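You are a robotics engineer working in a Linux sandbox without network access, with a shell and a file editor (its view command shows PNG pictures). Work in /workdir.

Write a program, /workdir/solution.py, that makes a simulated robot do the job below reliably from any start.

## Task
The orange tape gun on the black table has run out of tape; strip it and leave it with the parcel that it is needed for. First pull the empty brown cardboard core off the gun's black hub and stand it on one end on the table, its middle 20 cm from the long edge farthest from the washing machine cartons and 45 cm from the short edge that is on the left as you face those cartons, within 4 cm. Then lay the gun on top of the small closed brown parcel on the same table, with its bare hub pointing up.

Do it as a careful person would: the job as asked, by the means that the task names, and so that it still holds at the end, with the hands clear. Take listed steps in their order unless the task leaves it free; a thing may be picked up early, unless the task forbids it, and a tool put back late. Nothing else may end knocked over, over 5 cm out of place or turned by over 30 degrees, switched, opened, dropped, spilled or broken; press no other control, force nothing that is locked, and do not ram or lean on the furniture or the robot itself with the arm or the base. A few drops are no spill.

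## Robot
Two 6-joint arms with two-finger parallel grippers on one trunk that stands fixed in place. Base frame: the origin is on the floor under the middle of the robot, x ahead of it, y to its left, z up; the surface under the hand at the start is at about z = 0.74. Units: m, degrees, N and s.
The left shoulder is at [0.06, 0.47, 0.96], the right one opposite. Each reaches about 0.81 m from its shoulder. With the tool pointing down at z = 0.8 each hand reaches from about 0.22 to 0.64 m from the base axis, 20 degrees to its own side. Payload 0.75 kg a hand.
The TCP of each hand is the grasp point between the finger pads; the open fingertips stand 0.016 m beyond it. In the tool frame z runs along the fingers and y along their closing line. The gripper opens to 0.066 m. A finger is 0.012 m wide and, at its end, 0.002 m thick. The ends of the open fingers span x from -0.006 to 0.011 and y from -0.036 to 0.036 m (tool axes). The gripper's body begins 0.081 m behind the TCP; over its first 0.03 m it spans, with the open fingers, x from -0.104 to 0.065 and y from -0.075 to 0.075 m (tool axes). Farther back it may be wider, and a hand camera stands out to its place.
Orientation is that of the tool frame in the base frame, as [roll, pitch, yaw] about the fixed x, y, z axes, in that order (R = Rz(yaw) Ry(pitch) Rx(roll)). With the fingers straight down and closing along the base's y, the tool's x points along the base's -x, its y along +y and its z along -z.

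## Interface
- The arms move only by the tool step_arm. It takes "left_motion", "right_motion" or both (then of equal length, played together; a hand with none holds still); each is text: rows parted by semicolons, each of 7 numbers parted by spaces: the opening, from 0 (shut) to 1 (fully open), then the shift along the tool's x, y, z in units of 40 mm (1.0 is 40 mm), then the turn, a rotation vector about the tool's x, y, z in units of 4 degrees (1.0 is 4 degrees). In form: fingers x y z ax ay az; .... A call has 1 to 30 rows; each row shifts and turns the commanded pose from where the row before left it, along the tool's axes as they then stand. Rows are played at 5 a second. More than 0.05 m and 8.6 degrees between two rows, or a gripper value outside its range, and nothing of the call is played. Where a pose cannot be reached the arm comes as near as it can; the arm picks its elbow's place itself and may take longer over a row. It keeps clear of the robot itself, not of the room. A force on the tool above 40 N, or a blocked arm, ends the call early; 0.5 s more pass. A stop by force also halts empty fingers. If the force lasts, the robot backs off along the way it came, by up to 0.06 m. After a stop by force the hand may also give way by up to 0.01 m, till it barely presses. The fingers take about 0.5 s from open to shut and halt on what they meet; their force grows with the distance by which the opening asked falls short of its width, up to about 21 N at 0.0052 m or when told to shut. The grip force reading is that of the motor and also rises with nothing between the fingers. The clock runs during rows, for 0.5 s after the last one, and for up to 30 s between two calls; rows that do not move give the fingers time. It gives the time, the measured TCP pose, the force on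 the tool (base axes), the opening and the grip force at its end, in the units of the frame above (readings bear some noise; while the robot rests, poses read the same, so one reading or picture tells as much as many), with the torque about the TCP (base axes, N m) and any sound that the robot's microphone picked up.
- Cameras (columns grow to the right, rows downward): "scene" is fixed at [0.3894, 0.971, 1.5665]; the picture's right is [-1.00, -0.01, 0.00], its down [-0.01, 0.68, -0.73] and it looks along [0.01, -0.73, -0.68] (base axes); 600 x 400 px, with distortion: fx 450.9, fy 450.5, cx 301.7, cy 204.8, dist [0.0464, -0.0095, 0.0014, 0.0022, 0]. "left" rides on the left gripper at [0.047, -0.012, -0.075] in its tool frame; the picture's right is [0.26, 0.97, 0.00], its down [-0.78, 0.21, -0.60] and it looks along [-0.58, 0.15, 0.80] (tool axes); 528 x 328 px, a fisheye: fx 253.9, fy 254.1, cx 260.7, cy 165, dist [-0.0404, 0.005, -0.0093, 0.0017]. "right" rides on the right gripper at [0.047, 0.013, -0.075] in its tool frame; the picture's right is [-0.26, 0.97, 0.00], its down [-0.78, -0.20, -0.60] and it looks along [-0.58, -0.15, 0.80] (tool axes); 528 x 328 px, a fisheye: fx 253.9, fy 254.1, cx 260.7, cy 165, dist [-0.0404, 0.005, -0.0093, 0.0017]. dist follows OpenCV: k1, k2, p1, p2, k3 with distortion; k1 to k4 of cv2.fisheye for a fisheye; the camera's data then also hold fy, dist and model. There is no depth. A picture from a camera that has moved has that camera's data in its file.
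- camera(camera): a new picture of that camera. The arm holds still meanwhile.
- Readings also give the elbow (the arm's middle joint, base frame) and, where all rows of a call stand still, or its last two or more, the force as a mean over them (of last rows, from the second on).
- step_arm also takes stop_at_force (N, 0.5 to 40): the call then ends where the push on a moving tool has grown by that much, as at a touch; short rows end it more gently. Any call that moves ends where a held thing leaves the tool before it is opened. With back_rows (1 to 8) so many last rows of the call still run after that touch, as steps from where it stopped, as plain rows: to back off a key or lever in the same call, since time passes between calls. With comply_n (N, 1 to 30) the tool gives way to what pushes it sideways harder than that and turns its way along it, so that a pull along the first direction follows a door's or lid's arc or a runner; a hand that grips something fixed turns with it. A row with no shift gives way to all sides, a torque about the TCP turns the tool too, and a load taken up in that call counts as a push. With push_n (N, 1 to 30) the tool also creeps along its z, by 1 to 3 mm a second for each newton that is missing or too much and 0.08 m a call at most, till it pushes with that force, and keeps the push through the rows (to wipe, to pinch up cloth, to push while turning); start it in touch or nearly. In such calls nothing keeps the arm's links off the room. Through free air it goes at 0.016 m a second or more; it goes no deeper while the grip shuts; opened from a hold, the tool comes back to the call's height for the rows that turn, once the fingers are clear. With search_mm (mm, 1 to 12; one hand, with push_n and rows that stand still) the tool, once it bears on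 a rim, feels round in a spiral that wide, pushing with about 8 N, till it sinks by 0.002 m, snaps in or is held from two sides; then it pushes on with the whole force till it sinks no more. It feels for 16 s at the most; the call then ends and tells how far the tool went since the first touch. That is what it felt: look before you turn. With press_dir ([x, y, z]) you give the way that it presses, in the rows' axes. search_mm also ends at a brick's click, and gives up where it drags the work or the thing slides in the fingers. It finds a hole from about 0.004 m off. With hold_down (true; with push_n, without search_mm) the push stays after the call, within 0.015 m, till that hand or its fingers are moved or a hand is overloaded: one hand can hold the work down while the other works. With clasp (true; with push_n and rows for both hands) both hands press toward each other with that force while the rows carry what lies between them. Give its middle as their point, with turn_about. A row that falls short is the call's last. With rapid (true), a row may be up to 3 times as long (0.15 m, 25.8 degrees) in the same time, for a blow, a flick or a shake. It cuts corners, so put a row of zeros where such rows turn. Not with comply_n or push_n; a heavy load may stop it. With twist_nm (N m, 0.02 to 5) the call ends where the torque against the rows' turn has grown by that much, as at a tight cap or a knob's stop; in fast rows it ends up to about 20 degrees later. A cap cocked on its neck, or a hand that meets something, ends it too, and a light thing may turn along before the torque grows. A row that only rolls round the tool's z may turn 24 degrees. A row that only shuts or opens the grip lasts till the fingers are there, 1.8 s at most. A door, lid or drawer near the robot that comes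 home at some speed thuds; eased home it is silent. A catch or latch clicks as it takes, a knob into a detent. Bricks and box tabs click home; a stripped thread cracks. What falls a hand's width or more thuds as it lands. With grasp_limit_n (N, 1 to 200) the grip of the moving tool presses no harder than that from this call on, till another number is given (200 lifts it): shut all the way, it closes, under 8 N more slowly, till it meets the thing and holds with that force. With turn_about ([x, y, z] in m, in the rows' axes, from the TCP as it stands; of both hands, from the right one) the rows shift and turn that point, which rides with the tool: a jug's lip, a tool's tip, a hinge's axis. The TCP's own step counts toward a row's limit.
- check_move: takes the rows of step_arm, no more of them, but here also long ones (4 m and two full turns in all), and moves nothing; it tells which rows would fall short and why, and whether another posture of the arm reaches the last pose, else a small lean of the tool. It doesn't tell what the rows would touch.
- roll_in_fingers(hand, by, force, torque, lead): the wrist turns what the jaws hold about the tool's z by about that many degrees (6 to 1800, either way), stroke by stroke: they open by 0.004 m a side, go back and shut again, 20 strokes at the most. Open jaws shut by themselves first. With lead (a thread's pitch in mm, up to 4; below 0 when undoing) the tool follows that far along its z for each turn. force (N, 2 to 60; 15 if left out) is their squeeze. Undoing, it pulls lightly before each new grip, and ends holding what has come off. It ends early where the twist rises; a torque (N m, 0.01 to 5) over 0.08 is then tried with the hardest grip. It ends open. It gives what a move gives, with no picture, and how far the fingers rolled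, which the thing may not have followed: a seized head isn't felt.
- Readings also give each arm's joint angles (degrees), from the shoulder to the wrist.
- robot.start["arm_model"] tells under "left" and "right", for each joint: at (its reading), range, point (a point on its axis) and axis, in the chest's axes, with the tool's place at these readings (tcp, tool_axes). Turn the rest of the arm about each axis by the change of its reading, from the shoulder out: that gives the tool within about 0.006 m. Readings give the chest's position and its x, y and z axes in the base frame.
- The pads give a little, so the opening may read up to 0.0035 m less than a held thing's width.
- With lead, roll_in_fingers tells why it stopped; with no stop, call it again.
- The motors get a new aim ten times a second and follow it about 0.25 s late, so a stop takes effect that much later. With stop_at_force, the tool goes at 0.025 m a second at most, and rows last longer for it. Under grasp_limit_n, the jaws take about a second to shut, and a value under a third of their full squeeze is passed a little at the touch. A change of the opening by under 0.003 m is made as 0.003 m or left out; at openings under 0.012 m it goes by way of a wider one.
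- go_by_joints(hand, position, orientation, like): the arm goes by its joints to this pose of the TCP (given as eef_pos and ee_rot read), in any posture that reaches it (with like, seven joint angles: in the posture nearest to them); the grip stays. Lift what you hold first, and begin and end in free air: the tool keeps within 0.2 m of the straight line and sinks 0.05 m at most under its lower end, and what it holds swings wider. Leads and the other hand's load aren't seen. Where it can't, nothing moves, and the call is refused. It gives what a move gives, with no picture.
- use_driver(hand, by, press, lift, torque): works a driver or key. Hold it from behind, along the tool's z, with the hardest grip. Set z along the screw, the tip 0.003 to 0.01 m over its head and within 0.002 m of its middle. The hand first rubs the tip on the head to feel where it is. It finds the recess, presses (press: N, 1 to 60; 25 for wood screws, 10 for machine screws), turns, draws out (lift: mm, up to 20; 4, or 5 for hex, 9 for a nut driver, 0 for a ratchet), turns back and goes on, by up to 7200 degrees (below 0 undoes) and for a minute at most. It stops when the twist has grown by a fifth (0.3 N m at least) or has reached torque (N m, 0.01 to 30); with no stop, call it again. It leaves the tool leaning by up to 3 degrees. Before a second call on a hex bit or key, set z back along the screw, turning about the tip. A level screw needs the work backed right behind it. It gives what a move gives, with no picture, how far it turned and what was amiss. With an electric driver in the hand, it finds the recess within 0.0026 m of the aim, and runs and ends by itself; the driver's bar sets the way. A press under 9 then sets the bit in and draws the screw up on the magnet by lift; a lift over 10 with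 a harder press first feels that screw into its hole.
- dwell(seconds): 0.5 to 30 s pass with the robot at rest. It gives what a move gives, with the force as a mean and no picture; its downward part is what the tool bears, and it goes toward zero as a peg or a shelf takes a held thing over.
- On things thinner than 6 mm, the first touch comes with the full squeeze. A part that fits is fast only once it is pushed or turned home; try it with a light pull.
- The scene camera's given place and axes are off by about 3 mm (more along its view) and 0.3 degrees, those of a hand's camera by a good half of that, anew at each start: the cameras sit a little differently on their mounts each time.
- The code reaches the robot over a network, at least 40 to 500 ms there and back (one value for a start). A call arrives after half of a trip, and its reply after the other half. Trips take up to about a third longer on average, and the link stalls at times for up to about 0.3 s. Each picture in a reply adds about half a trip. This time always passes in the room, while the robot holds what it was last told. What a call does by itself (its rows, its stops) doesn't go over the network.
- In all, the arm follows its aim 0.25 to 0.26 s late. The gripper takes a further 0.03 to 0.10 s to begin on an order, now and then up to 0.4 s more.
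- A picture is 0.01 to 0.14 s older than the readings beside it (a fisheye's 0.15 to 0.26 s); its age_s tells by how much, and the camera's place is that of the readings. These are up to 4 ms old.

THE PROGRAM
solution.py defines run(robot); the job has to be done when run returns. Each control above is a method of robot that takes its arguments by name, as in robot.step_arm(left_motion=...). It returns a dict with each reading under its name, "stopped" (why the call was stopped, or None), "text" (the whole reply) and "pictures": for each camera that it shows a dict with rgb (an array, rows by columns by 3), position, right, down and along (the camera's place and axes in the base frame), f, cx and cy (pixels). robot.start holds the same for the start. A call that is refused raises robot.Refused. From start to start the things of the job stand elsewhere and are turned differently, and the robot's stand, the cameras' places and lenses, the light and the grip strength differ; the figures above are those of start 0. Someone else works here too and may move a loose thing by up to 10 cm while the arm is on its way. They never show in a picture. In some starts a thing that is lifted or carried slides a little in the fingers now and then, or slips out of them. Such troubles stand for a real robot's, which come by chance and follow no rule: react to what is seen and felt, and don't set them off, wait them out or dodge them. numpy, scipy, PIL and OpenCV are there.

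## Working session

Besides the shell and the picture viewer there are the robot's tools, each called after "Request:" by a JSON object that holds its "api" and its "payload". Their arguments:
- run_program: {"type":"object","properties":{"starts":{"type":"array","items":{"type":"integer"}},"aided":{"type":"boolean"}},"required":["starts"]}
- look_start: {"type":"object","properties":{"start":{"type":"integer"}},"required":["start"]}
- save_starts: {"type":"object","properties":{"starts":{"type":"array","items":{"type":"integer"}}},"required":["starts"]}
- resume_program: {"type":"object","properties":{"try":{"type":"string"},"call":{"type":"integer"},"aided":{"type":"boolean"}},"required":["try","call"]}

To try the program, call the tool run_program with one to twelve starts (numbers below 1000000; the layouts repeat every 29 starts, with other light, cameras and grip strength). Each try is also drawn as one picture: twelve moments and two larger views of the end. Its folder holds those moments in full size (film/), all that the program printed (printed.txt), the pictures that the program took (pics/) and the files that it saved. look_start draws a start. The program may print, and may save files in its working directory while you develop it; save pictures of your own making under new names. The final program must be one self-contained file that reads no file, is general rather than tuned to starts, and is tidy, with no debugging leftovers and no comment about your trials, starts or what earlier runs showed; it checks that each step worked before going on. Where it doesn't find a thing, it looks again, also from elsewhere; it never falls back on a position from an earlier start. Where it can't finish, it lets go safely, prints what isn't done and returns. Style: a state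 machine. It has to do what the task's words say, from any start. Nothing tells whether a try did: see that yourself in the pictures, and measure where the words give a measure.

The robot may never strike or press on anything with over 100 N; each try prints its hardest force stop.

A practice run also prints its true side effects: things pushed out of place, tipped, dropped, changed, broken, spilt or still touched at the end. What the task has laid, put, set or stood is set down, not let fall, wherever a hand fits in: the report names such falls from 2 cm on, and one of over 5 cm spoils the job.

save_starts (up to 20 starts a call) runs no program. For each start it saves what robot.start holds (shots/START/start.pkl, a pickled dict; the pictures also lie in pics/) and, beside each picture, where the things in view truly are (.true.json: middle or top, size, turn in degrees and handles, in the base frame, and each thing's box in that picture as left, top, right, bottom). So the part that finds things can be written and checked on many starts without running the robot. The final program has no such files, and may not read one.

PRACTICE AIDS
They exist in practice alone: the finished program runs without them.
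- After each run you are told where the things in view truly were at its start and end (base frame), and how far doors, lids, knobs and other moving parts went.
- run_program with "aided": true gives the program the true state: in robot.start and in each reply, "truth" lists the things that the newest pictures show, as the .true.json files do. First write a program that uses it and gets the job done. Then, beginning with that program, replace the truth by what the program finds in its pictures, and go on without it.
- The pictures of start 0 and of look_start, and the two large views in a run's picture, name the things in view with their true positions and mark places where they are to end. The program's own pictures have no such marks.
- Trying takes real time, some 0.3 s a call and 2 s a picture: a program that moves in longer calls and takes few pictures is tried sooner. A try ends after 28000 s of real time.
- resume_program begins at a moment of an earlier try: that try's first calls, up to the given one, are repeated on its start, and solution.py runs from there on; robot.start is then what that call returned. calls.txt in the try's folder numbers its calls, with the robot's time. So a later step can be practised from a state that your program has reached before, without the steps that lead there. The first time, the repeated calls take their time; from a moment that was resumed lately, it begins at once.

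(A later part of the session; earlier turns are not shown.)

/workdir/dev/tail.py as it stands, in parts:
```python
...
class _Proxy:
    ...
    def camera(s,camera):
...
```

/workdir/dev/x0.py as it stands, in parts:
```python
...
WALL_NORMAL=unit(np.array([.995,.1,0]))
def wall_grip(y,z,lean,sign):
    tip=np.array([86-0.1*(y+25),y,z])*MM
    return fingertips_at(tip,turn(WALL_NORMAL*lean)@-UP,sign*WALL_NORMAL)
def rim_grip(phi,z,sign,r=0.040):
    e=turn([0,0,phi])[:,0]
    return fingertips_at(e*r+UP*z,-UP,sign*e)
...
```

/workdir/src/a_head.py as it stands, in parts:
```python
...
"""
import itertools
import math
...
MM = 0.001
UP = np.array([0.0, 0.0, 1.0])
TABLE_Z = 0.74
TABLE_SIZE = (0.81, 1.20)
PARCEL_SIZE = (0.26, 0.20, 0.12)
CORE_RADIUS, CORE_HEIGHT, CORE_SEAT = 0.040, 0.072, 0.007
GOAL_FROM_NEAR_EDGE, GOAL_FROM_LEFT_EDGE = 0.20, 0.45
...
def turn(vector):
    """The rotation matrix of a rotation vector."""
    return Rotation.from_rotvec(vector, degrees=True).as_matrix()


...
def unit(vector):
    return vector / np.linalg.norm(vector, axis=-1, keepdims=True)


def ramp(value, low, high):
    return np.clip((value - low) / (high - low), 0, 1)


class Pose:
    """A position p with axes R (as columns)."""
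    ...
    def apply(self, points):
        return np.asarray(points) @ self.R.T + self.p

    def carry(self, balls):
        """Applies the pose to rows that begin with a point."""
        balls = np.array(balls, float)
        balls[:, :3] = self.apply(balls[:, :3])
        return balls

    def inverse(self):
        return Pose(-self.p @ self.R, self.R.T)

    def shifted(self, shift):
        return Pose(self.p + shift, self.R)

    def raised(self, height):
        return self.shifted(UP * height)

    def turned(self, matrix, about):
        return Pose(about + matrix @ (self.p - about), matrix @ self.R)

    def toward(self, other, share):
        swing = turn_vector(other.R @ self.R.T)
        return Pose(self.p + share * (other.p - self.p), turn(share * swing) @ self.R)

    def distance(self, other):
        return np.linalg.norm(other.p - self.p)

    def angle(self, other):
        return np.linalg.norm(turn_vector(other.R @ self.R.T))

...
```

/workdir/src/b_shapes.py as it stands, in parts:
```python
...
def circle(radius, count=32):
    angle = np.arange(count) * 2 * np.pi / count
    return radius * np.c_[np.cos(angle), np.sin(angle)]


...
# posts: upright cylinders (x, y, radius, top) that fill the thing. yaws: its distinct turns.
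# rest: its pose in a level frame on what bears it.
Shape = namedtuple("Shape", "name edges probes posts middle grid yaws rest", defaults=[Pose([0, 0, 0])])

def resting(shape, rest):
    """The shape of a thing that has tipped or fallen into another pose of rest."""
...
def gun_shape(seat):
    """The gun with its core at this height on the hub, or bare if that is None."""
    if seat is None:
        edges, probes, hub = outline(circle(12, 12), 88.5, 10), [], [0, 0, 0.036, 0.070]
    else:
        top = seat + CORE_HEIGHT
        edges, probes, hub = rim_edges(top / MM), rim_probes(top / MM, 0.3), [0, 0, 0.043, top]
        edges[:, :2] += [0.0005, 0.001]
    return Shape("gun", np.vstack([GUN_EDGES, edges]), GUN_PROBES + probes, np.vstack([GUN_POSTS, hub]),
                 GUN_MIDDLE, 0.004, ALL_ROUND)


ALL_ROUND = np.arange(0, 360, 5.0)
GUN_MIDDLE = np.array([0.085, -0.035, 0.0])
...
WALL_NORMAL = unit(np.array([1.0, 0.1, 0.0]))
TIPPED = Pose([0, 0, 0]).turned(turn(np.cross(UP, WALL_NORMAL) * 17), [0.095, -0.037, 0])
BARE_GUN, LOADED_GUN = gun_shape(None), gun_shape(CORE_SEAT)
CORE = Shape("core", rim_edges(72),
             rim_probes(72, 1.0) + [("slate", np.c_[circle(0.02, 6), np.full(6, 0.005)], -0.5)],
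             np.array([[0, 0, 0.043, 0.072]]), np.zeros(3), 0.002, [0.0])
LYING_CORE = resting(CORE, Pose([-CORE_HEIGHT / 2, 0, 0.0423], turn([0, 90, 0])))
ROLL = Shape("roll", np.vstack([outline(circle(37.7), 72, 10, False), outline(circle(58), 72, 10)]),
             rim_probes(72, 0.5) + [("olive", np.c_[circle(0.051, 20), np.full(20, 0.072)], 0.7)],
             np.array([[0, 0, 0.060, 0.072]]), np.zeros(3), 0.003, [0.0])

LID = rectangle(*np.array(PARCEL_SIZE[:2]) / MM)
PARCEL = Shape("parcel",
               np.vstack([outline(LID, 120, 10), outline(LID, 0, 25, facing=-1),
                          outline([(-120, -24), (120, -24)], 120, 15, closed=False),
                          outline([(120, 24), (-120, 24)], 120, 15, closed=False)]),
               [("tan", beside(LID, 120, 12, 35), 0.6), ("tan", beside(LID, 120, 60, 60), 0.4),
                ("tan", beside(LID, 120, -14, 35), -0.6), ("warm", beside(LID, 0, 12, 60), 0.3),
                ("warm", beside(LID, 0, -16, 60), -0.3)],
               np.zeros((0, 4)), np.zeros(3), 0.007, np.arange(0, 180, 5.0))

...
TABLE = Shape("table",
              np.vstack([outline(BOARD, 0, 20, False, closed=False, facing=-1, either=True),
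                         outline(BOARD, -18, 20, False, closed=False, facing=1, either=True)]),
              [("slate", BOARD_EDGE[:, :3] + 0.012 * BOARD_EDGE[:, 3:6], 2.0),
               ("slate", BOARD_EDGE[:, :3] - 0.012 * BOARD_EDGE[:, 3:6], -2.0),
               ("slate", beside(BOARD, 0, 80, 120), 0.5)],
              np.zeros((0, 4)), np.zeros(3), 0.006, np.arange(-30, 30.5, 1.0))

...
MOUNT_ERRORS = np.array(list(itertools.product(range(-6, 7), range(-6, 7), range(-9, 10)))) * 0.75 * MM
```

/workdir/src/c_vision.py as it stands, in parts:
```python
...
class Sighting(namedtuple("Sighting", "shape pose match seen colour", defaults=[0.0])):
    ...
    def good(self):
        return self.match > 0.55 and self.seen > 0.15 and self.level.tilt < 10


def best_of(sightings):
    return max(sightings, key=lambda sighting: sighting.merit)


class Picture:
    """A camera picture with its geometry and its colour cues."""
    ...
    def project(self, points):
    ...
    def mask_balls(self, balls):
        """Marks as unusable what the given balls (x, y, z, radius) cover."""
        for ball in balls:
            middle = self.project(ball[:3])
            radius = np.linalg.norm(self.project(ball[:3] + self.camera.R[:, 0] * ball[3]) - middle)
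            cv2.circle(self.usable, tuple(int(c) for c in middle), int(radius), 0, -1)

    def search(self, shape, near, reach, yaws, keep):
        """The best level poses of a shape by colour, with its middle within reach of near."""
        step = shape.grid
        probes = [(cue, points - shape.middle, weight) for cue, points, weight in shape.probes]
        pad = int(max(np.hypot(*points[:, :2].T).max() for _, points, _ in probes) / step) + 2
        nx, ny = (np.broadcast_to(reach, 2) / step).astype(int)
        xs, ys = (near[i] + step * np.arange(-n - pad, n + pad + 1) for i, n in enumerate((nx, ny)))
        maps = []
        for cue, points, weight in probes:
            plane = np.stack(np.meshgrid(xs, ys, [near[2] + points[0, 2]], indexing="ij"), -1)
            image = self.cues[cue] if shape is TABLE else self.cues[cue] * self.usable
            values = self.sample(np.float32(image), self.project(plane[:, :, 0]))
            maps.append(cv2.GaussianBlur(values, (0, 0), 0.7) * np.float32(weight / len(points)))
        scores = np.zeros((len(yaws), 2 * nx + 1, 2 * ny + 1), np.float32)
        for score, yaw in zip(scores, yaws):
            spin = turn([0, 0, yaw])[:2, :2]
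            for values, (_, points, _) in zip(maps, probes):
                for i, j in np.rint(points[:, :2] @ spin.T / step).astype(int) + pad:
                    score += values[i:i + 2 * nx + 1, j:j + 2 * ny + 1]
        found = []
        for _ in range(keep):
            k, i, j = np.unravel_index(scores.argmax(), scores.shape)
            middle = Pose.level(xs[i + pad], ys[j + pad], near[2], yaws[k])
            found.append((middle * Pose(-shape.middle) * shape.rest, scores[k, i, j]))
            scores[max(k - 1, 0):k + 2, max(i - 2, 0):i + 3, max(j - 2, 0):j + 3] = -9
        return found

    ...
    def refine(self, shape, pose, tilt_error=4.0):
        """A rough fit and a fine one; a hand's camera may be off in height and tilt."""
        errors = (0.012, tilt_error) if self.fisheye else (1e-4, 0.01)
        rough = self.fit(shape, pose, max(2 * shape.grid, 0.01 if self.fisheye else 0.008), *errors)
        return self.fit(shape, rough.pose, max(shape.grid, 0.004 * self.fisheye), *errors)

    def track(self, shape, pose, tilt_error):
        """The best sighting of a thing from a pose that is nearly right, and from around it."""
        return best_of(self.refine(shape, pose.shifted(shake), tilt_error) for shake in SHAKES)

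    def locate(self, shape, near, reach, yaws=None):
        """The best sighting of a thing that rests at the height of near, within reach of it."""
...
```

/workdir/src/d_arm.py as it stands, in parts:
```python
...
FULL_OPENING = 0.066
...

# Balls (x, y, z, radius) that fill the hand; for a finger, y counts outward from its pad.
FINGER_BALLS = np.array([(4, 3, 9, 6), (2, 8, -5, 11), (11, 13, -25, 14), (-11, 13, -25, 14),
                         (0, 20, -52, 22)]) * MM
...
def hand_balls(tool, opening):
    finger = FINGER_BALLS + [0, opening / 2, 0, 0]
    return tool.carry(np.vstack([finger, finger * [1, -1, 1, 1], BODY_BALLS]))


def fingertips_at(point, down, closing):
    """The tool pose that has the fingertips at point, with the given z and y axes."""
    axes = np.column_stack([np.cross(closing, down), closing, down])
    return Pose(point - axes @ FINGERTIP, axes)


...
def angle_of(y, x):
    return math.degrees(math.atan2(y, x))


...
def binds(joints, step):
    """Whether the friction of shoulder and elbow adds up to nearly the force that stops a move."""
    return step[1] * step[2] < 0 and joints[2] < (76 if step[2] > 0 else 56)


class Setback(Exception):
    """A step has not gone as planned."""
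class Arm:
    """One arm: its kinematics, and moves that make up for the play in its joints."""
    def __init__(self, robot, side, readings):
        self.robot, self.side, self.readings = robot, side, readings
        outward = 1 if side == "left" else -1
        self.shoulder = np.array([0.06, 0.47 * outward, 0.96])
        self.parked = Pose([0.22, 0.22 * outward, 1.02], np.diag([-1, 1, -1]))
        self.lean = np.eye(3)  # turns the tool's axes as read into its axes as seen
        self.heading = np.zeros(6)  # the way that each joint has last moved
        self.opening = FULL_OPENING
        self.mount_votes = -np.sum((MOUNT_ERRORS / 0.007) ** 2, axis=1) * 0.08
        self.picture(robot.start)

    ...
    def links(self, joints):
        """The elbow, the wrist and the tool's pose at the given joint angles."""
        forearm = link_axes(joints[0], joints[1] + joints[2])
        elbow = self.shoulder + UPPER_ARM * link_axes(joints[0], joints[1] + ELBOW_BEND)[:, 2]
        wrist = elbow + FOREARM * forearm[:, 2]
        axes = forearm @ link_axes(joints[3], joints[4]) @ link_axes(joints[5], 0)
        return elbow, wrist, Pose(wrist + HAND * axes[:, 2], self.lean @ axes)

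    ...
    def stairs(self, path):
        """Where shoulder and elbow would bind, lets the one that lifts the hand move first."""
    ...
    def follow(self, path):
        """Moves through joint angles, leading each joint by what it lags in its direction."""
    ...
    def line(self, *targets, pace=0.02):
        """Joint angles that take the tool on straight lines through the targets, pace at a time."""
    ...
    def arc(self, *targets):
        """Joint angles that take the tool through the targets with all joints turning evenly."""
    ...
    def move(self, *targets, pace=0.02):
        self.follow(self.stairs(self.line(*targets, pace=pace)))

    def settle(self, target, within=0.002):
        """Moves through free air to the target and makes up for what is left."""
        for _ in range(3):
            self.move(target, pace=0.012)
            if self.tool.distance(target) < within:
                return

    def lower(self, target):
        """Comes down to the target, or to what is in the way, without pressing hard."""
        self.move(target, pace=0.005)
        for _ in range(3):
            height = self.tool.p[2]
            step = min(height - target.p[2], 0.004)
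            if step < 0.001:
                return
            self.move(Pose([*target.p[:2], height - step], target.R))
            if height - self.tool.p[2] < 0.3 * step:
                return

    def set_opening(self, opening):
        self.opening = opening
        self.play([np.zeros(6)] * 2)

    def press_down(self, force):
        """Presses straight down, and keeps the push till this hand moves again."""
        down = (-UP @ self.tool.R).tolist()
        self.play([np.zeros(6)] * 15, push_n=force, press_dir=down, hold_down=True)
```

```bash
cd /workdir; python3 - <<'E'
p='src/b_shapes.py';s=open(p).read()
s=s.replace('''# rest: its pose in a level frame on what bears it.
Shape = namedtuple("Shape", "name edges probes posts middle grid yaws rest", defaults=[Pose([0, 0, 0])])''','''# least_match: what a true sighting reaches. rest: its pose in a level frame on what bears it.
Shape = namedtuple("Shape", "name edges probes posts middle grid yaws least_match rest",
                   defaults=[Pose([0, 0, 0])])''')
s=s.replace("GUN_MIDDLE, 0.004, ALL_ROUND)","GUN_MIDDLE, 0.004, ALL_ROUND, 0.55)")
s=s.replace("0.002, [0.0])","0.002, [0.0], 0.7)").replace("0.003, [0.0])","0.003, [0.0], 0.7)")
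s=s.replace("np.arange(0, 180, 5.0))","np.arange(0, 180, 5.0), 0.5)").replace("np.arange(-30, 30.5, 1.0))","np.arange(-30, 30.5, 1.0), 0.35)")
s=s.replace("BARE_GUN, LOADED_GUN = gun_shape(None), gun_shape(CORE_SEAT)","BARE_GUN, LOADED_GUN = gun_shape(None), gun_shape(CORE_SEAT)")
open(p,'w').write(s)

p='src/c_vision.py';s=open(p).read()
s=s.replace("self.match > 0.55 and","self.match > self.shape.least_match and")
s=s.replace('''    def search(self''','''    def mask_polygon(self, corners):
        """Marks as unusable what a polygon with the given corners covers."""
        points = np.vstack([np.linspace(a, b, 8) for a, b in zip(corners, np.roll(corners, -1, axis=0))])
        cv2.fillPoly(self.usable, [self.project(points).astype(np.int32)], 0)

    def search(self''')
s+='''
    def grounded(self, sighting, height):
        """The level frame of a sighting, set upright and slid along the view to the given height."""
        level = sighting.level.turned(sighting.level.righting, self.camera.p)
        ray = level.p - self.camera.p
        return level.shifted(ray * (height - level.p[2]) / ray[2])
'''
open(p,'w').write(s)

p='src/d_arm.py';s=open(p).read()
s=s.replace("(76 if step[2] > 0 else 56)","(70 if step[2] > 0 else 50)")
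a=s.index('    def lower(self');b=s.index('    def set_opening')
s=s[:a]+'''    def lower(self, target, up=UP):
        """Comes down to the target, or to what is in the way, without pressing hard."""
        self.move(target, pace=0.005)
        for _ in range(3):
            height = (self.tool.p - target.p) @ up
            step = min(height, 0.004)
            if step < 0.001:
                return
            self.move(target.shifted((height - step) * up))
            if height - (self.tool.p - target.p) @ up < 0.3 * step:
                return

    def sink(self):
        """Goes straight down till something bears what the hand holds."""
        for _ in range(30):
            height = self.tool.p[2]
            self.move(self.tool.raised(-0.008))
            if height - self.tool.p[2] < 0.003:
                return

'''+s[b:]
s=s.replace('''        self.parked = Pose([0.22, 0.22 * outward, 1.02], np.diag([-1, 1, -1]))
''','''        self.lookouts = [Pose([x, y * outward, 1.02], np.diag([-1, 1, -1])) for x, y in LOOKOUTS]
        self.parked = self.lookouts[0]
''')
s=s.replace('''
# Balls (x, y, z, radius) that fill the hand''','''# Where the left hand looks over the table; at the first of them it is out of the way.
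LOOKOUTS = [(0.22, 0.22), (0.24, 0.02), (0.34, 0.10), (0.44, 0.28), (0.30, 0.42)]

# Balls (x, y, z, radius) that fill the hand''')
s=s.replace("-np.sum((MOUNT_ERRORS / 0.007) ** 2, axis=1) * 0.08","-np.sum((MOUNT_ERRORS / 0.025) ** 2, axis=1)")
open(p,'w').write(s)
E
cat > src/e_plan.py <<'E'
# ---------------------------------------------------------------- grips and where they fit

WALL_OPENING, RIM_OPENING = 0.034, 0.015
GUN_SEAT = np.array([0.065, -0.035, 0.0])  # the point of the gun that goes on the parcel's middle
GUN_TRAIL = 0.115  # a gun that is drawn by its hub follows like a trailer of this length
HOVER, CARRY_HEIGHT, LAY_HEIGHT, PULL_HEIGHT = 0.075, 0.022, 0.035, 0.107
GUN_BALLS = LOADED_GUN.posts[:, [0, 1, 2, 2]]
CORE_BALLS = np.c_[circle(0.034, 12), np.full((12, 2), 0.009)]
OTHER_END = Pose([0, 0, CORE_HEIGHT], turn([0, 180, 0]))


def wall_grip(lean, roll=0):
    """Across the wall between hub and handle, leaning along it; in the gun's frame."""
    along = -0.034 + 0.016 * ramp(lean, 0, 60)
    grip = fingertips_at(np.array([0.0835 - 0.1 * along, along, 0.059]),
                         turn(WALL_NORMAL * lean * (-1 if roll else 1)) @ -UP, -WALL_NORMAL)
    return grip


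def rim_grip(bearing, sign, lean=0):
    """Across the core's wall from above, leaning along the rim; in the core's frame."""
    outward = turn([0, 0, bearing])[:, 0]
    return fingertips_at(outward * CORE_RADIUS + UP * (CORE_HEIGHT - 0.009),
                         turn(outward * sign * lean) @ -UP, sign * outward)


def pin_grip(bearing, lean, facing):
    """Shut fingers on the gun's top plate, leaning toward a bearing; in the gun's frame."""
    axes = turn(turn([0, 0, bearing])[:, 1] * lean) @ turn([0, 0, facing]) @ np.diag([1, -1, -1])
    return fingertips_at(np.array([0.031, -0.092, 0.088]), axes[:, 2], axes[:, 1])


def least(options):
    """The option of the least risk; each option is a tuple that begins with its risk."""
    return min(options, key=lambda option: option[0])


def closeness(gap):
    """Near 0 for a wide gap, and 1 or more for one that is too narrow."""
    return math.exp(min((0.004 - gap) / 0.011, 50))


def ball_gap(some, others):
    distances = np.linalg.norm(some[:, None, :3] - others[:, :3], axis=2)
    return (distances - some[:, 3:] - others[:, 3]).min()


def box_gap(balls, box, size):
    """The gap between balls and a box that stands on the given pose."""
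    beyond = np.abs((balls[:, :3] - box.p) @ box.R - UP * size[2] / 2) - np.divide(size, 2)
    outside = np.linalg.norm(np.maximum(beyond, 0), axis=1)
    inside = np.minimum(beyond[:, :2].max(axis=1), 0) * (beyond[:, 2] < 0)
    return (outside + inside - balls[:, 3]).min()


def post_gap(balls, posts, pose):
    """The gap between balls and the posts of a thing at the given pose."""
    points = (balls[:, :3] - pose.p) @ pose.R
    aside = np.hypot(points[:, :1] - posts[:, 0], points[:, 1:2] - posts[:, 1]) - posts[:, 2]
    above = points[:, 2:] - posts[:, 3]
    distances = np.where(above > 0, np.hypot(np.maximum(aside, 0), above), aside)
    return (distances - balls[:, 3:]).min()


class Layout:
    """Where the things are, and how the hands can best go about each step among them.

    Each choice comes with a risk, from near 0 when there is room to 1 or more when it is tight.
    """

    SHIFT_GRIPS = [wall_grip(lean, 1) for lean in (0, 10, 20, 30)]
    LIFT_GRIPS = [wall_grip(-lean, -1) for lean in (0, 15, 25, 35, 45, 52)]
    PULL_GRIPS = [rim_grip(bearing, sign) for bearing in (45, 90, 135, 180) for sign in (1, -1)]
    RIM_GRIPS = [rim_grip(bearing, 1, lean) for bearing in range(0, 360, 30) for lean in (0, -20, -35)]
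    SIDE_GRIPS = [rim_grip(bearing, sign, lean) for bearing in (75, 105, 255, 285) for sign in (1, -1)
                  for lean in (-55, -45, 45, 55)]
    PIN_GRIPS = [pin_grip(bearing, lean, facing) for bearing in (-90, -135) for lean in (20, 35)
                 for facing in (180, 225, 270)]

    def __init__(self, left, right):
        self.left, self.right = left, right
        self.table = self.parcel = self.roll = self.gun = None
        self.seat = CORE_SEAT  # the core's height on the hub, or None once it is off
        self.core = None  # the core's pose while it is on the table
        self.core_stood = self.gun_laid = False
        self.crowding = np.array([[closeness(min(
            ball_gap(hand_balls(pin, 0), hand_balls(grip.raised(CORE_SEAT + rise), RIM_OPENING))
            for rise in (0, 0.04, 0.08, 0.12))) for grip in self.PULL_GRIPS] for pin in self.PIN_GRIPS])

    @property
    def goal(self):
        return self.table * Pose([GOAL_FROM_NEAR_EDGE - TABLE_SIZE[0] / 2,
                                  TABLE_SIZE[1] / 2 - GOAL_FROM_LEFT_EDGE, 0])

    @property
    def lid(self):
        return self.parcel.raised(PARCEL_SIZE[2])

    def inset(self, point):
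        """How far a point lies within the edges of the parcel's top, seen from above."""
        return (np.divide(PARCEL_SIZE[:2], 2) - np.abs(self.lid.inverse().apply(point)[:2])).min()

    @property
    def gun_on_parcel(self):
        return self.gun.p[2] > self.lid.p[2] - 0.04

    def gap(self, balls, gun=None, core=None):
        """The gap from balls to the parcel, the roll, the robot's stand, and a gun or core if given."""
        front = max(0.18, self.table.p[0] - TABLE_SIZE[0] / 2)
        gaps = [box_gap(balls, self.parcel, PARCEL_SIZE),
                box_gap(balls, Pose([0, 0, TABLE_Z]), (2 * front, 1.3, 0.095))]
        for shape, pose in ((ROLL, self.roll), (BARE_GUN, gun), (CORE, core)):
            if pose:
                gaps.append(post_gap(balls, shape.posts, pose))
        return min(gaps)

    def risk(self, arm, tool, opening, rise, **others):
        """Of a hand's being at a pose, and of its coming down there from rise above it."""
        strain = max(arm.strain(tool), arm.strain(tool.raised(rise)))
        if strain > 10:
            return strain
        balls = hand_balls(tool, opening)
        over_table = (balls[:, 2] - balls[:, 3]).min() - self.table.p[2]
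        return strain + closeness(min(over_table, self.gap(balls, **others)))

    def plan_rim_grip(self, arm, core, gun=None):
        """The risk, the core's pose with the end to take as its top, and the grip on that rim."""
        ends, grips = ([core], self.RIM_GRIPS) if core.tilt < 45 else ([core, core * OTHER_END], self.SIDE_GRIPS)
        return least((max(self.risk(arm, end * grip.raised(back), RIM_OPENING, 0.04, gun=gun)
                          for back in (0, HOVER)) + 0.005 * (180 - grip.tilt), end, grip)
                     for end in ends for grip in grips)

    def plan_pull(self, gun):
        """The risk, the right hand's pin on the gun and the left hand's grip on the core."""
        core = gun.raised(self.seat)
        grips = np.array([self.risk(self.left, core * grip, RIM_OPENING, PULL_HEIGHT - self.seat)
                          for grip in self.PULL_GRIPS])
        pins = np.array([self.risk(self.right, gun * pin, 0, HOVER) for pin in self.PIN_GRIPS])
        risks = pins[:, None] + grips + self.crowding
        i, j = np.unravel_index(risks.argmin(), risks.shape)
        return risks[i, j], self.PIN_GRIPS[i], self.PULL_GRIPS[j]

    def plan_core_place(self, gun):
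        """The risk and the place for the core: on its goal, or beside it if that is tight."""
        offsets = [np.zeros(2), *circle(0.01, 8), *circle(0.02, 12), *circle(0.028, 12)]
        places = (self.goal.shifted([*offset, 0]) for offset in offsets)
        return least((closeness(self.gap(place.carry(CORE_BALLS), gun=gun))
                      + (place.distance(self.goal) / 0.033) ** 2, place) for place in places)

    def plan_stand(self, arm, place, grip):
        """The risk and the tool's pose for standing the core on its place, held by grip."""
        tools = (place * Pose.level(0, 0, 0, yaw) * grip for yaw in range(0, 360, 20))
        return least((self.risk(arm, tool, WALL_OPENING, HOVER, gun=self.gun)
                      + arm.tool.angle(tool) / 2000, tool) for tool in tools)

    def plan_take_core(self):
        """The risk, the arm, the core's pose and the grip for taking the core from the table."""
        _, place = self.plan_core_place(self.gun)
        options = []
        for arm in (self.left, self.right):
            risk, core, grip = self.plan_rim_grip(arm, self.core, self.gun)
            options.append((risk + self.plan_stand(arm, place, grip)[0], arm, core, grip))
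        return least(options)

    def plan_lay(self, grip):
        """The risk and the gun's pose on the parcel, for the left hand with the given grip."""
        away = unit((self.lid.p - self.left.shoulder) * [1, 1, 0])
        options = []
        for short, swing in itertools.product(np.arange(0, 0.1, 0.015), (-30, -15, 0, 15, 30)):
            middle = self.lid.p - short * away
            gun = Pose.level(*middle, angle_of(away[1], away[0]) + 84 + swing) * Pose(-GUN_SEAT)
            strain = max(self.left.strain((gun * grip).raised(rise)) for rise in (0, LAY_HEIGHT))
            options.append((strain + math.exp((0.03 - self.inset(middle)) / 0.018) + 2 * short, gun))
        return least(options)

    def lay_risks(self):
        return [self.plan_lay(grip)[0] for grip in self.LIFT_GRIPS]

    def plan_lift(self, gun, core, lay_risks):
        """The risk and the left hand's grip for lifting the gun onto the parcel."""
        rise = max(self.lid.p[2] + LAY_HEIGHT - gun.p[2], HOVER)
        return least((self.risk(self.left, gun * grip, WALL_OPENING, rise, core=core) + lay_risk, grip)
                     for grip, lay_risk in zip(self.LIFT_GRIPS, lay_risks))

    def plan_shift(self, spot):
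        """The risk, the right hand's grip and the gun's way for moving the gun to a spot."""
        corner = Pose([spot.p[0], self.gun.p[1], spot.p[2]], spot.R)
        ways = []
        for way in ([spot], [corner, spot]):
            poses = [a.toward(b, share) for a, b in zip([self.gun] + way, way) for share in (0.2, 0.4, 0.6, 0.8)]
            gap = min(self.gap(pose.carry(GUN_BALLS), core=self.core) for pose in poses)
            ways.append((closeness(gap) + 0.02 * len(way), way))
        way_risk, way = least(ways)
        risk, grip = least((sum(self.risk(self.right, pose * grip, WALL_OPENING, HOVER, core=self.core)
                                for pose in [self.gun] + way), grip) for grip in self.SHIFT_GRIPS)
        return risk + way_risk, grip, way

    def shift_grip_risk(self, gun):
        return min(self.risk(self.right, gun * grip, WALL_OPENING, HOVER) for grip in self.SHIFT_GRIPS)

    def plan_draw(self, grip):
        """The risk and the shift for drawing the gun by its core till the right hand reaches its wall."""
        options = []
        for length, bearing in itertools.product(np.arange(0.05, 0.22, 0.02), range(120, 241, 10)):
            step, gun, gap = turn([0, 0, bearing])[:, 0] * length / 5, self.gun, np.inf
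            for _ in range(5):
                swing = np.cross(step, gun.R @ unit(GUN_SEAT))[2] / GUN_TRAIL
                gun = Pose(gun.p + step, turn(UP * math.degrees(swing)) @ gun.R)
                gap = min(gap, self.gap(gun.carry(GUN_BALLS)))
            hand = self.risk(self.right, Pose(gun.p, self.gun.R).raised(self.seat) * grip, RIM_OPENING, HOVER)
            options.append((closeness(gap - 0.01) + hand + self.shift_grip_risk(gun) + 0.5 * length, 5 * step))
        return least(options)

    def spot_risk(self, spot, lay_risks, limit=np.inf):
        """The risk of the steps that are left, with the gun on a spot; reckoned only up to limit."""
        risk, core = (0, self.core) if self.core_stood else self.plan_core_place(spot)
        if self.seat is not None and risk < limit:
            risk += self.plan_pull(spot)[0]
        return risk + (self.plan_lift(spot, core, lay_risks)[0] if risk < limit else 0)

    def plan_spot(self):
        """The risk, the grip and the way for moving the gun to the best spot for what is left."""
        lay_risks = self.lay_risks()
        best = (np.inf, None, None)
        for x, y, yaw in itertools.product(np.arange(0.25, 0.48, 0.02), np.arange(-0.14, 0.17, 0.02),
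                                           range(-60, 61, 15)):
            spot = Pose.level(x, y, self.table.p[2], yaw)
            risk = closeness(self.gap(spot.carry(GUN_BALLS), core=self.core or self.goal) - 0.005)
            risk += 0.2 * spot.distance(self.gun) + spot.angle(self.gun) / 2000
            if risk < min(best[0], 2):
                risk += self.spot_risk(spot, lay_risks, min(best[0], 3) - risk)
            if risk < min(best[0], 3):
                shift_risk, grip, way = self.plan_shift(spot)
                best = least([best, (risk + shift_risk, grip, way)])
        return best


E
python3 - <<'E'
p='/workdir/src/e_plan.py';s=open(p).read()
a=s.index('def wall_grip');b=s.index('def rim_grip')
s=s[:a]+'''def wall_grip(lean, sign):
    """Across the wall between hub and handle, leaning along it; in the gun's frame."""
    along = -0.034 + 0.016 * ramp(lean, 0, 60)
    return fingertips_at(np.array([0.0835 - 0.1 * along, along, 0.059]),
                         turn(WALL_NORMAL * lean) @ -UP, -sign * WALL_NORMAL)


'''+s[b:]
open(p,'w').write(s)
E
cat > src/f_job.py <<'E'
# ---------------------------------------------------------------- the job

PIN_FORCE = 15
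STROKE = 0.022
MOST_RISK, MOST_SETBACKS, MOST_STEPS = 5, 8, 70
HOLD_WIDTHS = {"gun": (0.008, 0.017), "core": (0.0015, 0.007)}


class Load(namedtuple("Load", "name arm pose state")):
    """A thing in a hand, with its pose in the tool's axes and the state that carries it."""

    @property
    def held(self):
        low, high = HOLD_WIDTHS[self.name]
        return low < self.arm.width < high

    @property
    def balls(self):
        return self.pose.carry(GUN_BALLS if self.name == "gun" else CORE_BALLS)

    def check(self):
        if not self.held:
            raise Setback(f"the {self.name} is not held")


def feasible(plan, step):
    """What a plan holds beside its risk, if that is not too high."""
    if plan[0] > MOST_RISK:
        raise Setback(f"there is no room to {step}")
    return plan[1:] if len(plan) > 2 else plan[1]


class Job:
    """The state machine. A state is a method that does one step, checks it and names the next."""

    def __init__(self, robot):
        self.robot = robot
        readings = dict(robot.start)
        self.left, self.right = Arm(robot, "left", readings), Arm(robot, "right", readings)
        self.layout = Layout(self.left, self.right)
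        self.scene_shift = np.zeros(3)  # from the scene camera's frame to that of the hands
        self.missing = []
        self.load = self.grip = self.way = None

    # ------------------------------------------------------------ looking over the table

    def scene_picture(self):
        picture = Picture(self.robot.camera(camera="scene")["pictures"]["scene"])
        picture.camera = picture.camera.shifted(self.scene_shift)
        picture.mask_balls(np.vstack([self.left.balls(), self.right.balls()]))
        return picture

    def gun_shapes(self):
        shape = gun_shape(self.layout.seat)
        return shape, resting(shape, TIPPED)

    def on_table(self, picture, shapes):
        return best_of(picture.locate(shape, self.layout.table.p, np.divide(TABLE_SIZE, 2)) for shape in shapes)

    def find_table(self, picture):
        if not self.layout.table:
            sighting = picture.locate(TABLE, [0.6, 0, TABLE_Z], [0.25, 0.35])
            self.layout.table = picture.grounded(sighting, TABLE_Z) if sighting.good else None
        return self.layout.table

    def find_parcel(self, picture):
        """Finds the parcel, and the roll if it is in view."""
        layout = self.layout
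        parcel, roll = self.on_table(picture, [PARCEL]), self.on_table(picture, [ROLL])
        if roll.good:
            layout.roll = picture.grounded(roll, layout.table.p[2])
        if parcel.good:
            layout.parcel = picture.grounded(parcel, layout.table.p[2])
        return parcel.good

    def find_gun(self, picture):
        layout, shapes = self.layout, self.gun_shapes()
        above = best_of(picture.locate(shape, layout.lid.p, 0.14) for shape in shapes)
        picture.mask_polygon(layout.lid.apply(np.c_[LID * MM, np.zeros(4)]))
        gun = best_of([above, self.on_table(picture, shapes)])
        if gun.good:
            layout.gun = picture.grounded(gun, (layout.lid if gun is above else layout.table).p[2])
            layout.gun_laid &= gun is above and layout.inset(layout.gun.apply(GUN_MIDDLE)) > 0.02
        return gun.good

    def find_core(self, picture):
        """Finds a core that has been pulled at: still on the hub, standing or lying."""
        layout = self.layout
        if layout.seat is not None:
            return True
        if not layout.core:
            seats = (picture.refine(CORE, layout.gun.raised(seat)) for seat in np.arange(CORE_SEAT, 0.068, 0.004))
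            offsets = [seat.pose.p - layout.gun.p for seat in seats if seat.good]
            aside, seat = min(((math.hypot(x, y), z) for x, y, z in offsets), default=(1, None))
            if aside < 0.008:
                layout.seat = max(seat, CORE_SEAT)
                return True
        self.mask_roll(picture)
        core = self.on_table(picture, [CORE, LYING_CORE])
        if core.good:
            self.update_core(picture.grounded(core, layout.table.p[2]) * core.shape.rest)
        return core.good

    def mask_roll(self, picture):
        if self.layout.roll:
            picture.mask_balls(self.layout.roll.carry([[0, 0, CORE_HEIGHT, 0.05]]))

    def update_core(self, core):
        layout = self.layout
        layout.core_stood = (layout.core_stood and core.tilt < 45 and core.distance(layout.goal) < 0.036
                             and core.distance(layout.core) < 0.02)
        layout.core = core

    def find_missing(self, picture):
        """Strikes off the missing things that a picture shows; each helps to find the next."""
        while self.missing and getattr(self, "find_" + self.missing[0])(picture):
            self.missing.pop(0)
        return not self.missing

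    def things_moved(self):
        """Follows the parcel, the roll and a standing core till they rest; tells if any has moved."""
        layout, moved = self.layout, False
        for _ in range(5):
            picture, resting_now = self.scene_picture(), True
            for shape in (PARCEL, ROLL, CORE):
                pose = getattr(layout, shape.name)
                if not pose or pose.tilt > 45:
                    continue
                if shape is CORE:
                    self.mask_roll(picture)
                sighting = picture.locate(shape, pose.p, 0.12)
                if sighting.good and sighting.seen > 0.4 and sighting.pose.distance(pose) > 0.012:
                    resting_now = False
                    if shape is CORE:
                        self.update_core(sighting.pose)
                    setattr(layout, shape.name, sighting.pose)
            if resting_now:
                break
            moved = True
        return moved

    # ------------------------------------------------------------ looking from close by

    def sight(self, arm, shapes, pose):
        """Finds a thing near a pose with a hand's camera, from a second place if need be."""
        middle = pose.apply(shapes[0].middle) * [1, 1, 0]
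        floor = self.layout.lid if pose.p[2] > self.layout.lid.p[2] - 0.04 else self.layout.table
        for step in ([0, 0, 0], [-0.02, 0, 0.025]):
            if any(step):
                arm.move(arm.tool.shifted(step))
            picture = arm.picture()
            for reach, swing in ((0.035, 15), (0.12, 40)):
                yaws = pose.yaw + np.arange(-swing, swing + 1, 5) if shapes[0].name == "gun" else None
                sightings = [picture.locate(shape, middle + UP * floor.p[2], reach, yaws) for shape in shapes]
                sighting = best_of(sightings)
                if sighting.good:
                    return sighting
        raise Setback(f"the {shapes[0].name} is not where it was")

    def sight_gun(self, arm):
        """Finds the gun from a hand, and from how it rests, how that hand truly leans."""
        sighting = self.sight(arm, self.gun_shapes(), self.layout.gun)
        level = min((sighting.pose * shape.rest.inverse() for shape in self.gun_shapes()),
                    key=lambda pose: pose.tilt)
        arm.lean = level.righting @ arm.lean
        self.layout.gun = sighting.pose.turned(level.righting, arm.tool.p)

    def tie_frames(self, shift):
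        """Takes up the shift of a thing from the scene camera's frame to a hand's, unless it has moved."""
        if np.linalg.norm(self.scene_shift + shift) > 0.032:
            return False
        self.scene_shift += shift
        for name in ("table", "parcel", "roll", "core"):
            pose = getattr(self.layout, name)
            setattr(self.layout, name, pose and pose.shifted(shift))
        return True

    # ------------------------------------------------------------ moving

    def travel(self, arm, target):
        """Takes a hand past the things to a pose; a load is kept low where there is room."""
        layout, tool, load = self.layout, arm.tool, self.load
        other = (self.right if arm is self.left else self.left).balls()
        carries = load is not None and load.arm is arm
        gun = None if carries and load.name == "gun" else layout.gun
        core = layout.core if layout.seat is None else gun and gun.raised(layout.seat)

        def at(share, height):
            pose = tool.toward(target, share)
            return pose.raised(height - pose.p[2])

        top = max(tool.p[2], target.p[2])
        routes = [[]] + [[at(0, top + rise), at(1, top + rise)] for rise in (0, 0.02, 0.04, 0.07, 0.11)]
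        routes += [[at(share, tool.p[2]), at(share, target.p[2])] for share in (0.3, 0.45, 0.6, 0.75) * carries]
        options = []
        for corners in routes:
            path = arm.line(*corners, target, pace=0.012) if carries else arm.arc(*corners, target)
            tools = [arm.links(joints)[2] for joints in path]
            gaps = []
            for joints, pose in zip(path, tools):
                balls = np.vstack([arm.balls(joints)] + ([pose.carry(load.balls)] if carries else []))
                gaps.append(min(ball_gap(balls, other), layout.gap(balls, gun, core)))
            risk = np.mean([closeness(gap - 0.005) for gap in gaps]) + closeness(min(gaps))
            height = np.mean([pose.p[2] for pose in tools]) - top
            options.append((risk + max(map(joint_strain, path)) + 3 * height + 0.02 * len(corners), path))
        arm.follow(arm.stairs(least(options)[1]))

    def park(self):
        for arm in (self.right, self.left):
            if arm.tool.distance(arm.parked) > 0.03 and not (self.load and self.load.arm is arm):
                arm.opening = FULL_OPENING
                if self.layout.parcel:
                    self.travel(arm, arm.parked)
                else:
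                    arm.follow(arm.arc(arm.parked))

    def hover(self, arm, grip):
        """Brings a hand over a grip on the gun, and finds the gun from there."""
        arm.opening = FULL_OPENING
        self.travel(arm, self.layout.gun * grip.raised(HOVER))
        self.sight_gun(arm)

    def approach(self, arm, grip):
        """Hovers over the gun; tells whether it and the things around it are still as planned."""
        planned = self.layout.gun
        self.hover(arm, grip)
        gun = self.layout.gun
        in_place = gun.angle(planned) < 10 and self.tie_frames(gun.apply(GUN_MIDDLE) - planned.apply(GUN_MIDDLE))
        return not self.things_moved() and in_place

    def descend(self, arm, shape, pose, grip, opening):
        """Comes down a thing's axis to a grip on it, by sight; gives the thing's pose."""
        arm.opening = opening
        for rise in (0.035, 0.05):
            arm.settle(pose * grip.raised(rise), within=0.004)
            sighting = arm.picture().track(shape, pose, 1.0)
            if sighting.good:
                break
        else:
            raise Setback(f"the {shape.name} is not where it was")
        level = sighting.level
        pose = sighting.pose.turned(level.righting, sighting.pose.apply(shape.edges[:, :3].mean(axis=0)))
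        arm.settle(pose * grip.raised(0.018))
        arm.lower(pose * grip, up=pose.R[:, 2])
        if arm.tool.distance(pose * grip) > 0.010:
            raise Setback(f"the hand has not got down to the {shape.name}")
        return pose

    def take(self, arm, name, pose, state):
        """Shuts a hand on the thing at a pose, to be carried by a state."""
        self.load = Load(name, arm, arm.tool.inverse() * pose, state)
        arm.set_opening(0)
        self.load.check()

    def take_gun(self, arm, state):
        """Grips the gun by its wall and lifts it just off what it lies on."""
        layout = self.layout
        shape = self.gun_shapes()[int(layout.gun.tilt > 8)]
        layout.gun = self.descend(arm, shape, layout.gun, self.grip, WALL_OPENING)
        self.take(arm, "gun", layout.gun, state)
        arm.move(arm.tool.raised(CARRY_HEIGHT), pace=0.008)
        self.load.check()
        return state

    def set_gun_down(self, gun):
        """Lowers the gun to a pose, then strokes its wall toward the hub so that it lies flat."""
        arm, to_hub = self.load.arm, gun.R @ -WALL_NORMAL
        self.load.check()
        arm.lower(gun.shifted(-0.5 * STROKE * to_hub) * self.load.pose.inverse())
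        self.layout.gun, self.load = gun, None
        arm.set_opening(0.022)
        arm.move(arm.tool.shifted(STROKE * to_hub).raised(0.002), pace=0.004)
        self.let_go(arm, WALL_OPENING)

    def let_go(self, arm, opening):
        """Opens a hand and takes it up, clear of what it held."""
        if self.load and self.load.arm is arm:
            self.load = None
        arm.set_opening(opening)
        tool = arm.tool
        backs = (tool.raised(0.06).shifted(-back * tool.R[:, 2] * [1, 1, 0]) for back in (0, 0.03, 0.06))
        _, clear = least((arm.strain(pose) + 0.05 * i, pose) for i, pose in enumerate(backs))
        arm.move(clear, pace=0.01)

    # ------------------------------------------------------------ states

    def survey(self):
        """Clears the scene camera's view and finds everything in it."""
        self.park()
        self.missing = ["table", "parcel", "gun", "core"]
        return "choose" if self.find_missing(self.scene_picture()) else "search"

    def search(self):
        """Looks for what is missing with the hands' cameras."""
        for arm in (self.left, self.right):
            for lookout in arm.lookouts:
                arm.follow(arm.arc(lookout))
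                if self.find_missing(arm.picture()):
                    return "choose"
            self.park()
        raise Setback(f"the {self.missing[0]} is not found")

    def choose(self):
        """Picks the next step, or a better spot for the gun first."""
        layout = self.layout
        self.park()
        on_hub = layout.seat is not None
        if not layout.gun_on_parcel:
            risk = layout.spot_risk(layout.gun, layout.lay_risks())
            risk += MOST_RISK * (on_hub and layout.gun.tilt > 8)
            if risk > 0.6:
                if on_hub and layout.shift_grip_risk(layout.gun) > 0.5:
                    return "draw_gun"
                spot_risk, self.grip, self.way = layout.plan_spot()
                if spot_risk < min(risk - 0.3, MOST_RISK):
                    return "pick_gun"
        if not layout.core_stood:
            return "pin_gun" if on_hub else "pick_core"
        return "finish" if layout.gun_laid else "lift_gun"

    def draw_gun(self):
        """Draws a far gun over the table by its core, into the right hand's reach."""
        layout, arm = self.layout, self.right
        _, grip = feasible(layout.plan_rim_grip(arm, layout.gun.raised(layout.seat)), "reach the gun")
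        if not self.approach(arm, grip.raised(layout.seat)):
            return "choose"
        _, shift = layout.plan_draw(grip)
        core = self.descend(arm, CORE, layout.gun.raised(layout.seat), grip.raised(0.002), RIM_OPENING)
        self.take(arm, "core", core, None)
        start = arm.tool
        for share in (1 / 3, 2 / 3, 1):
            arm.follow(arm.line(start.shifted(share * shift), pace=0.008))
            self.load.check()
        layout.gun = layout.gun.shifted(shift)
        self.let_go(arm, RIM_OPENING)
        return "survey"

    def pick_gun(self):
        """Takes the gun with the right hand, to move it to a better spot."""
        return self.take_gun(self.right, "shift_gun") if self.approach(self.right, self.grip) else "choose"

    def shift_gun(self):
        """Carries the gun low over the table to its spot."""
        way = [pose.raised(self.layout.table.p[2] - pose.p[2]) for pose in self.way]
        self.right.move(*(pose.raised(CARRY_HEIGHT) * self.load.pose.inverse() for pose in way), pace=0.012)
        self.set_gun_down(way[-1])
        return "survey"

    def pin_gun(self):
        """Brings the left hand over the core, and holds the gun down with the right."""
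        layout, arm = self.layout, self.right
        pin, self.grip = feasible(layout.plan_pull(layout.gun), "pull the core")
        if not self.approach(self.left, self.grip.raised(layout.seat)):
            return "choose"
        planned = layout.gun
        self.hover(arm, pin)
        if layout.gun.distance(planned) > 0.04:
            return "choose"
        layout.gun = self.descend(arm, gun_shape(layout.seat), layout.gun, pin, 0)
        arm.press_down(PIN_FORCE)
        if arm.tool.distance(layout.gun * pin) > 0.018:
            raise Setback("the hand does not bear on the gun")
        return "pinch_core"

    def pinch_core(self):
        """Grips the core's rim with the left hand."""
        layout, arm = self.layout, self.left
        self.sight_gun(arm)
        core = self.descend(arm, CORE, layout.gun.raised(layout.seat), self.grip, RIM_OPENING)
        self.take(arm, "core", core, None)
        return "pull_core"

    def pull_core(self):
        """Pulls the core straight up, in steps that each make up for the arm's drift."""
        layout, arm = self.layout, self.left
        start, pin, length = arm.tool, self.right.tool, PULL_HEIGHT - layout.seat
        layout.seat = None
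        for _ in range(14):
            risen = arm.tool.p[2] - start.p[2]
            if risen > length - 0.004:
                break
            arm.move(start.raised(min(risen + 0.014, length)), pace=0.006)
            self.load.check()
            if self.right.tool.distance(pin) > 0.012:
                raise Setback("the gun is not held down")
        else:
            raise Setback("the core does not come off")
        self.load = self.load._replace(state="stand_core")
        self.let_go(self.right, 0)
        return "stand_core"

    def pick_core(self):
        """Takes up a core that has slipped, or has been moved off its place."""
        layout = self.layout
        arm, planned, grip = feasible(layout.plan_take_core(), "take the core")
        shape = CORE if planned.tilt < 45 else LYING_CORE
        arm.opening = FULL_OPENING
        self.travel(arm, planned * grip.raised(HOVER))
        sighting = self.sight(arm, [shape], planned)
        return "survey"

    def stand_core(self):
        """Carries the core to its place and stands it there."""
        layout, load = self.layout, self.load
        self.park()
        for _ in range(3):
            place = feasible(layout.plan_core_place(layout.gun), "stand the core")
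            tool = feasible(layout.plan_stand(load.arm, place, load.pose.inverse()), "stand the core")
            self.travel(load.arm, tool.raised(CARRY_HEIGHT))
            if not self.things_moved():
                break
        load.arm.settle(tool.raised(0.012), within=0.004)
        load.check()
        load.arm.lower(tool.raised(-0.001))
        layout.core, layout.core_stood = Pose(place.p), True
        self.let_go(load.arm, 0.024)
        return "survey"

    def lift_gun(self):
        """Takes the bare gun with the left hand."""
        layout = self.layout
        self.grip = feasible(layout.plan_lift(layout.gun, layout.core, layout.lay_risks()), "lift the gun")
        return self.take_gun(self.left, "lay_gun") if self.approach(self.left, self.grip) else "choose"

    def lay_gun(self):
        """Carries the gun over the parcel and lays it down."""
        grip = self.load.pose.inverse()
        for _ in range(3):
            _, gun = self.layout.plan_lay(grip)
            self.travel(self.left, gun.raised(LAY_HEIGHT) * grip)
            if not self.things_moved():
                break
        self.set_gun_down(gun)
        return "check_gun"

    def check_gun(self):
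        """Makes sure from close by that the gun lies flat on the parcel."""
        self.left.set_opening(FULL_OPENING)
        self.sight_gun(self.left)
        self.layout.gun_laid = self.layout.gun_on_parcel and self.layout.gun.tilt < 8
        return "survey"

    def recover(self):
        """Goes on with a thing that is still held; else takes the hands away and looks again."""
        if self.load and self.load.held and self.load.state:
            return self.load.state
        self.clear_hands()
        return "survey"

    def clear_hands(self):
        for arm in (self.left, self.right):
            if arm.opening < FULL_OPENING:
                self.let_go(arm, max(arm.opening, 0.022))

    def finish(self):
        """Ends once the things are seen to rest."""
        return "survey" if self.things_moved() else None

    def give_up(self):
        """Sets down what is held, takes the hands away and tells what is not done."""
        steps = [self.load.arm.sink] if self.load and self.load.held else []
        for step in steps + [self.clear_hands, self.park]:
            with contextlib.suppress(Setback, self.robot.Refused):
                step()
        if not self.layout.core_stood:
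            print("Not done: the core does not stand on its place.")
        if not self.layout.gun_laid:
            print("Not done: the gun does not lie flat on the parcel.")


def run(robot):
    job, state, setbacks = Job(robot), "survey", 0
    for _ in range(MOST_STEPS):
        try:
            state = getattr(job, state)()
        except (Setback, robot.Refused) as trouble:
            print(f"Setback in {state}: {trouble}")
            state, setbacks = "recover", setbacks + 1
        if state is None:
            print("Done: the core stands on its place and the gun lies on the parcel.")
            return
        if setbacks > MOST_SETBACKS:
            break
    job.give_up()
E
sed -i 's/^import itertools/import contextlib\nimport itertools/' src/a_head.py
```

```text
(no output)
```

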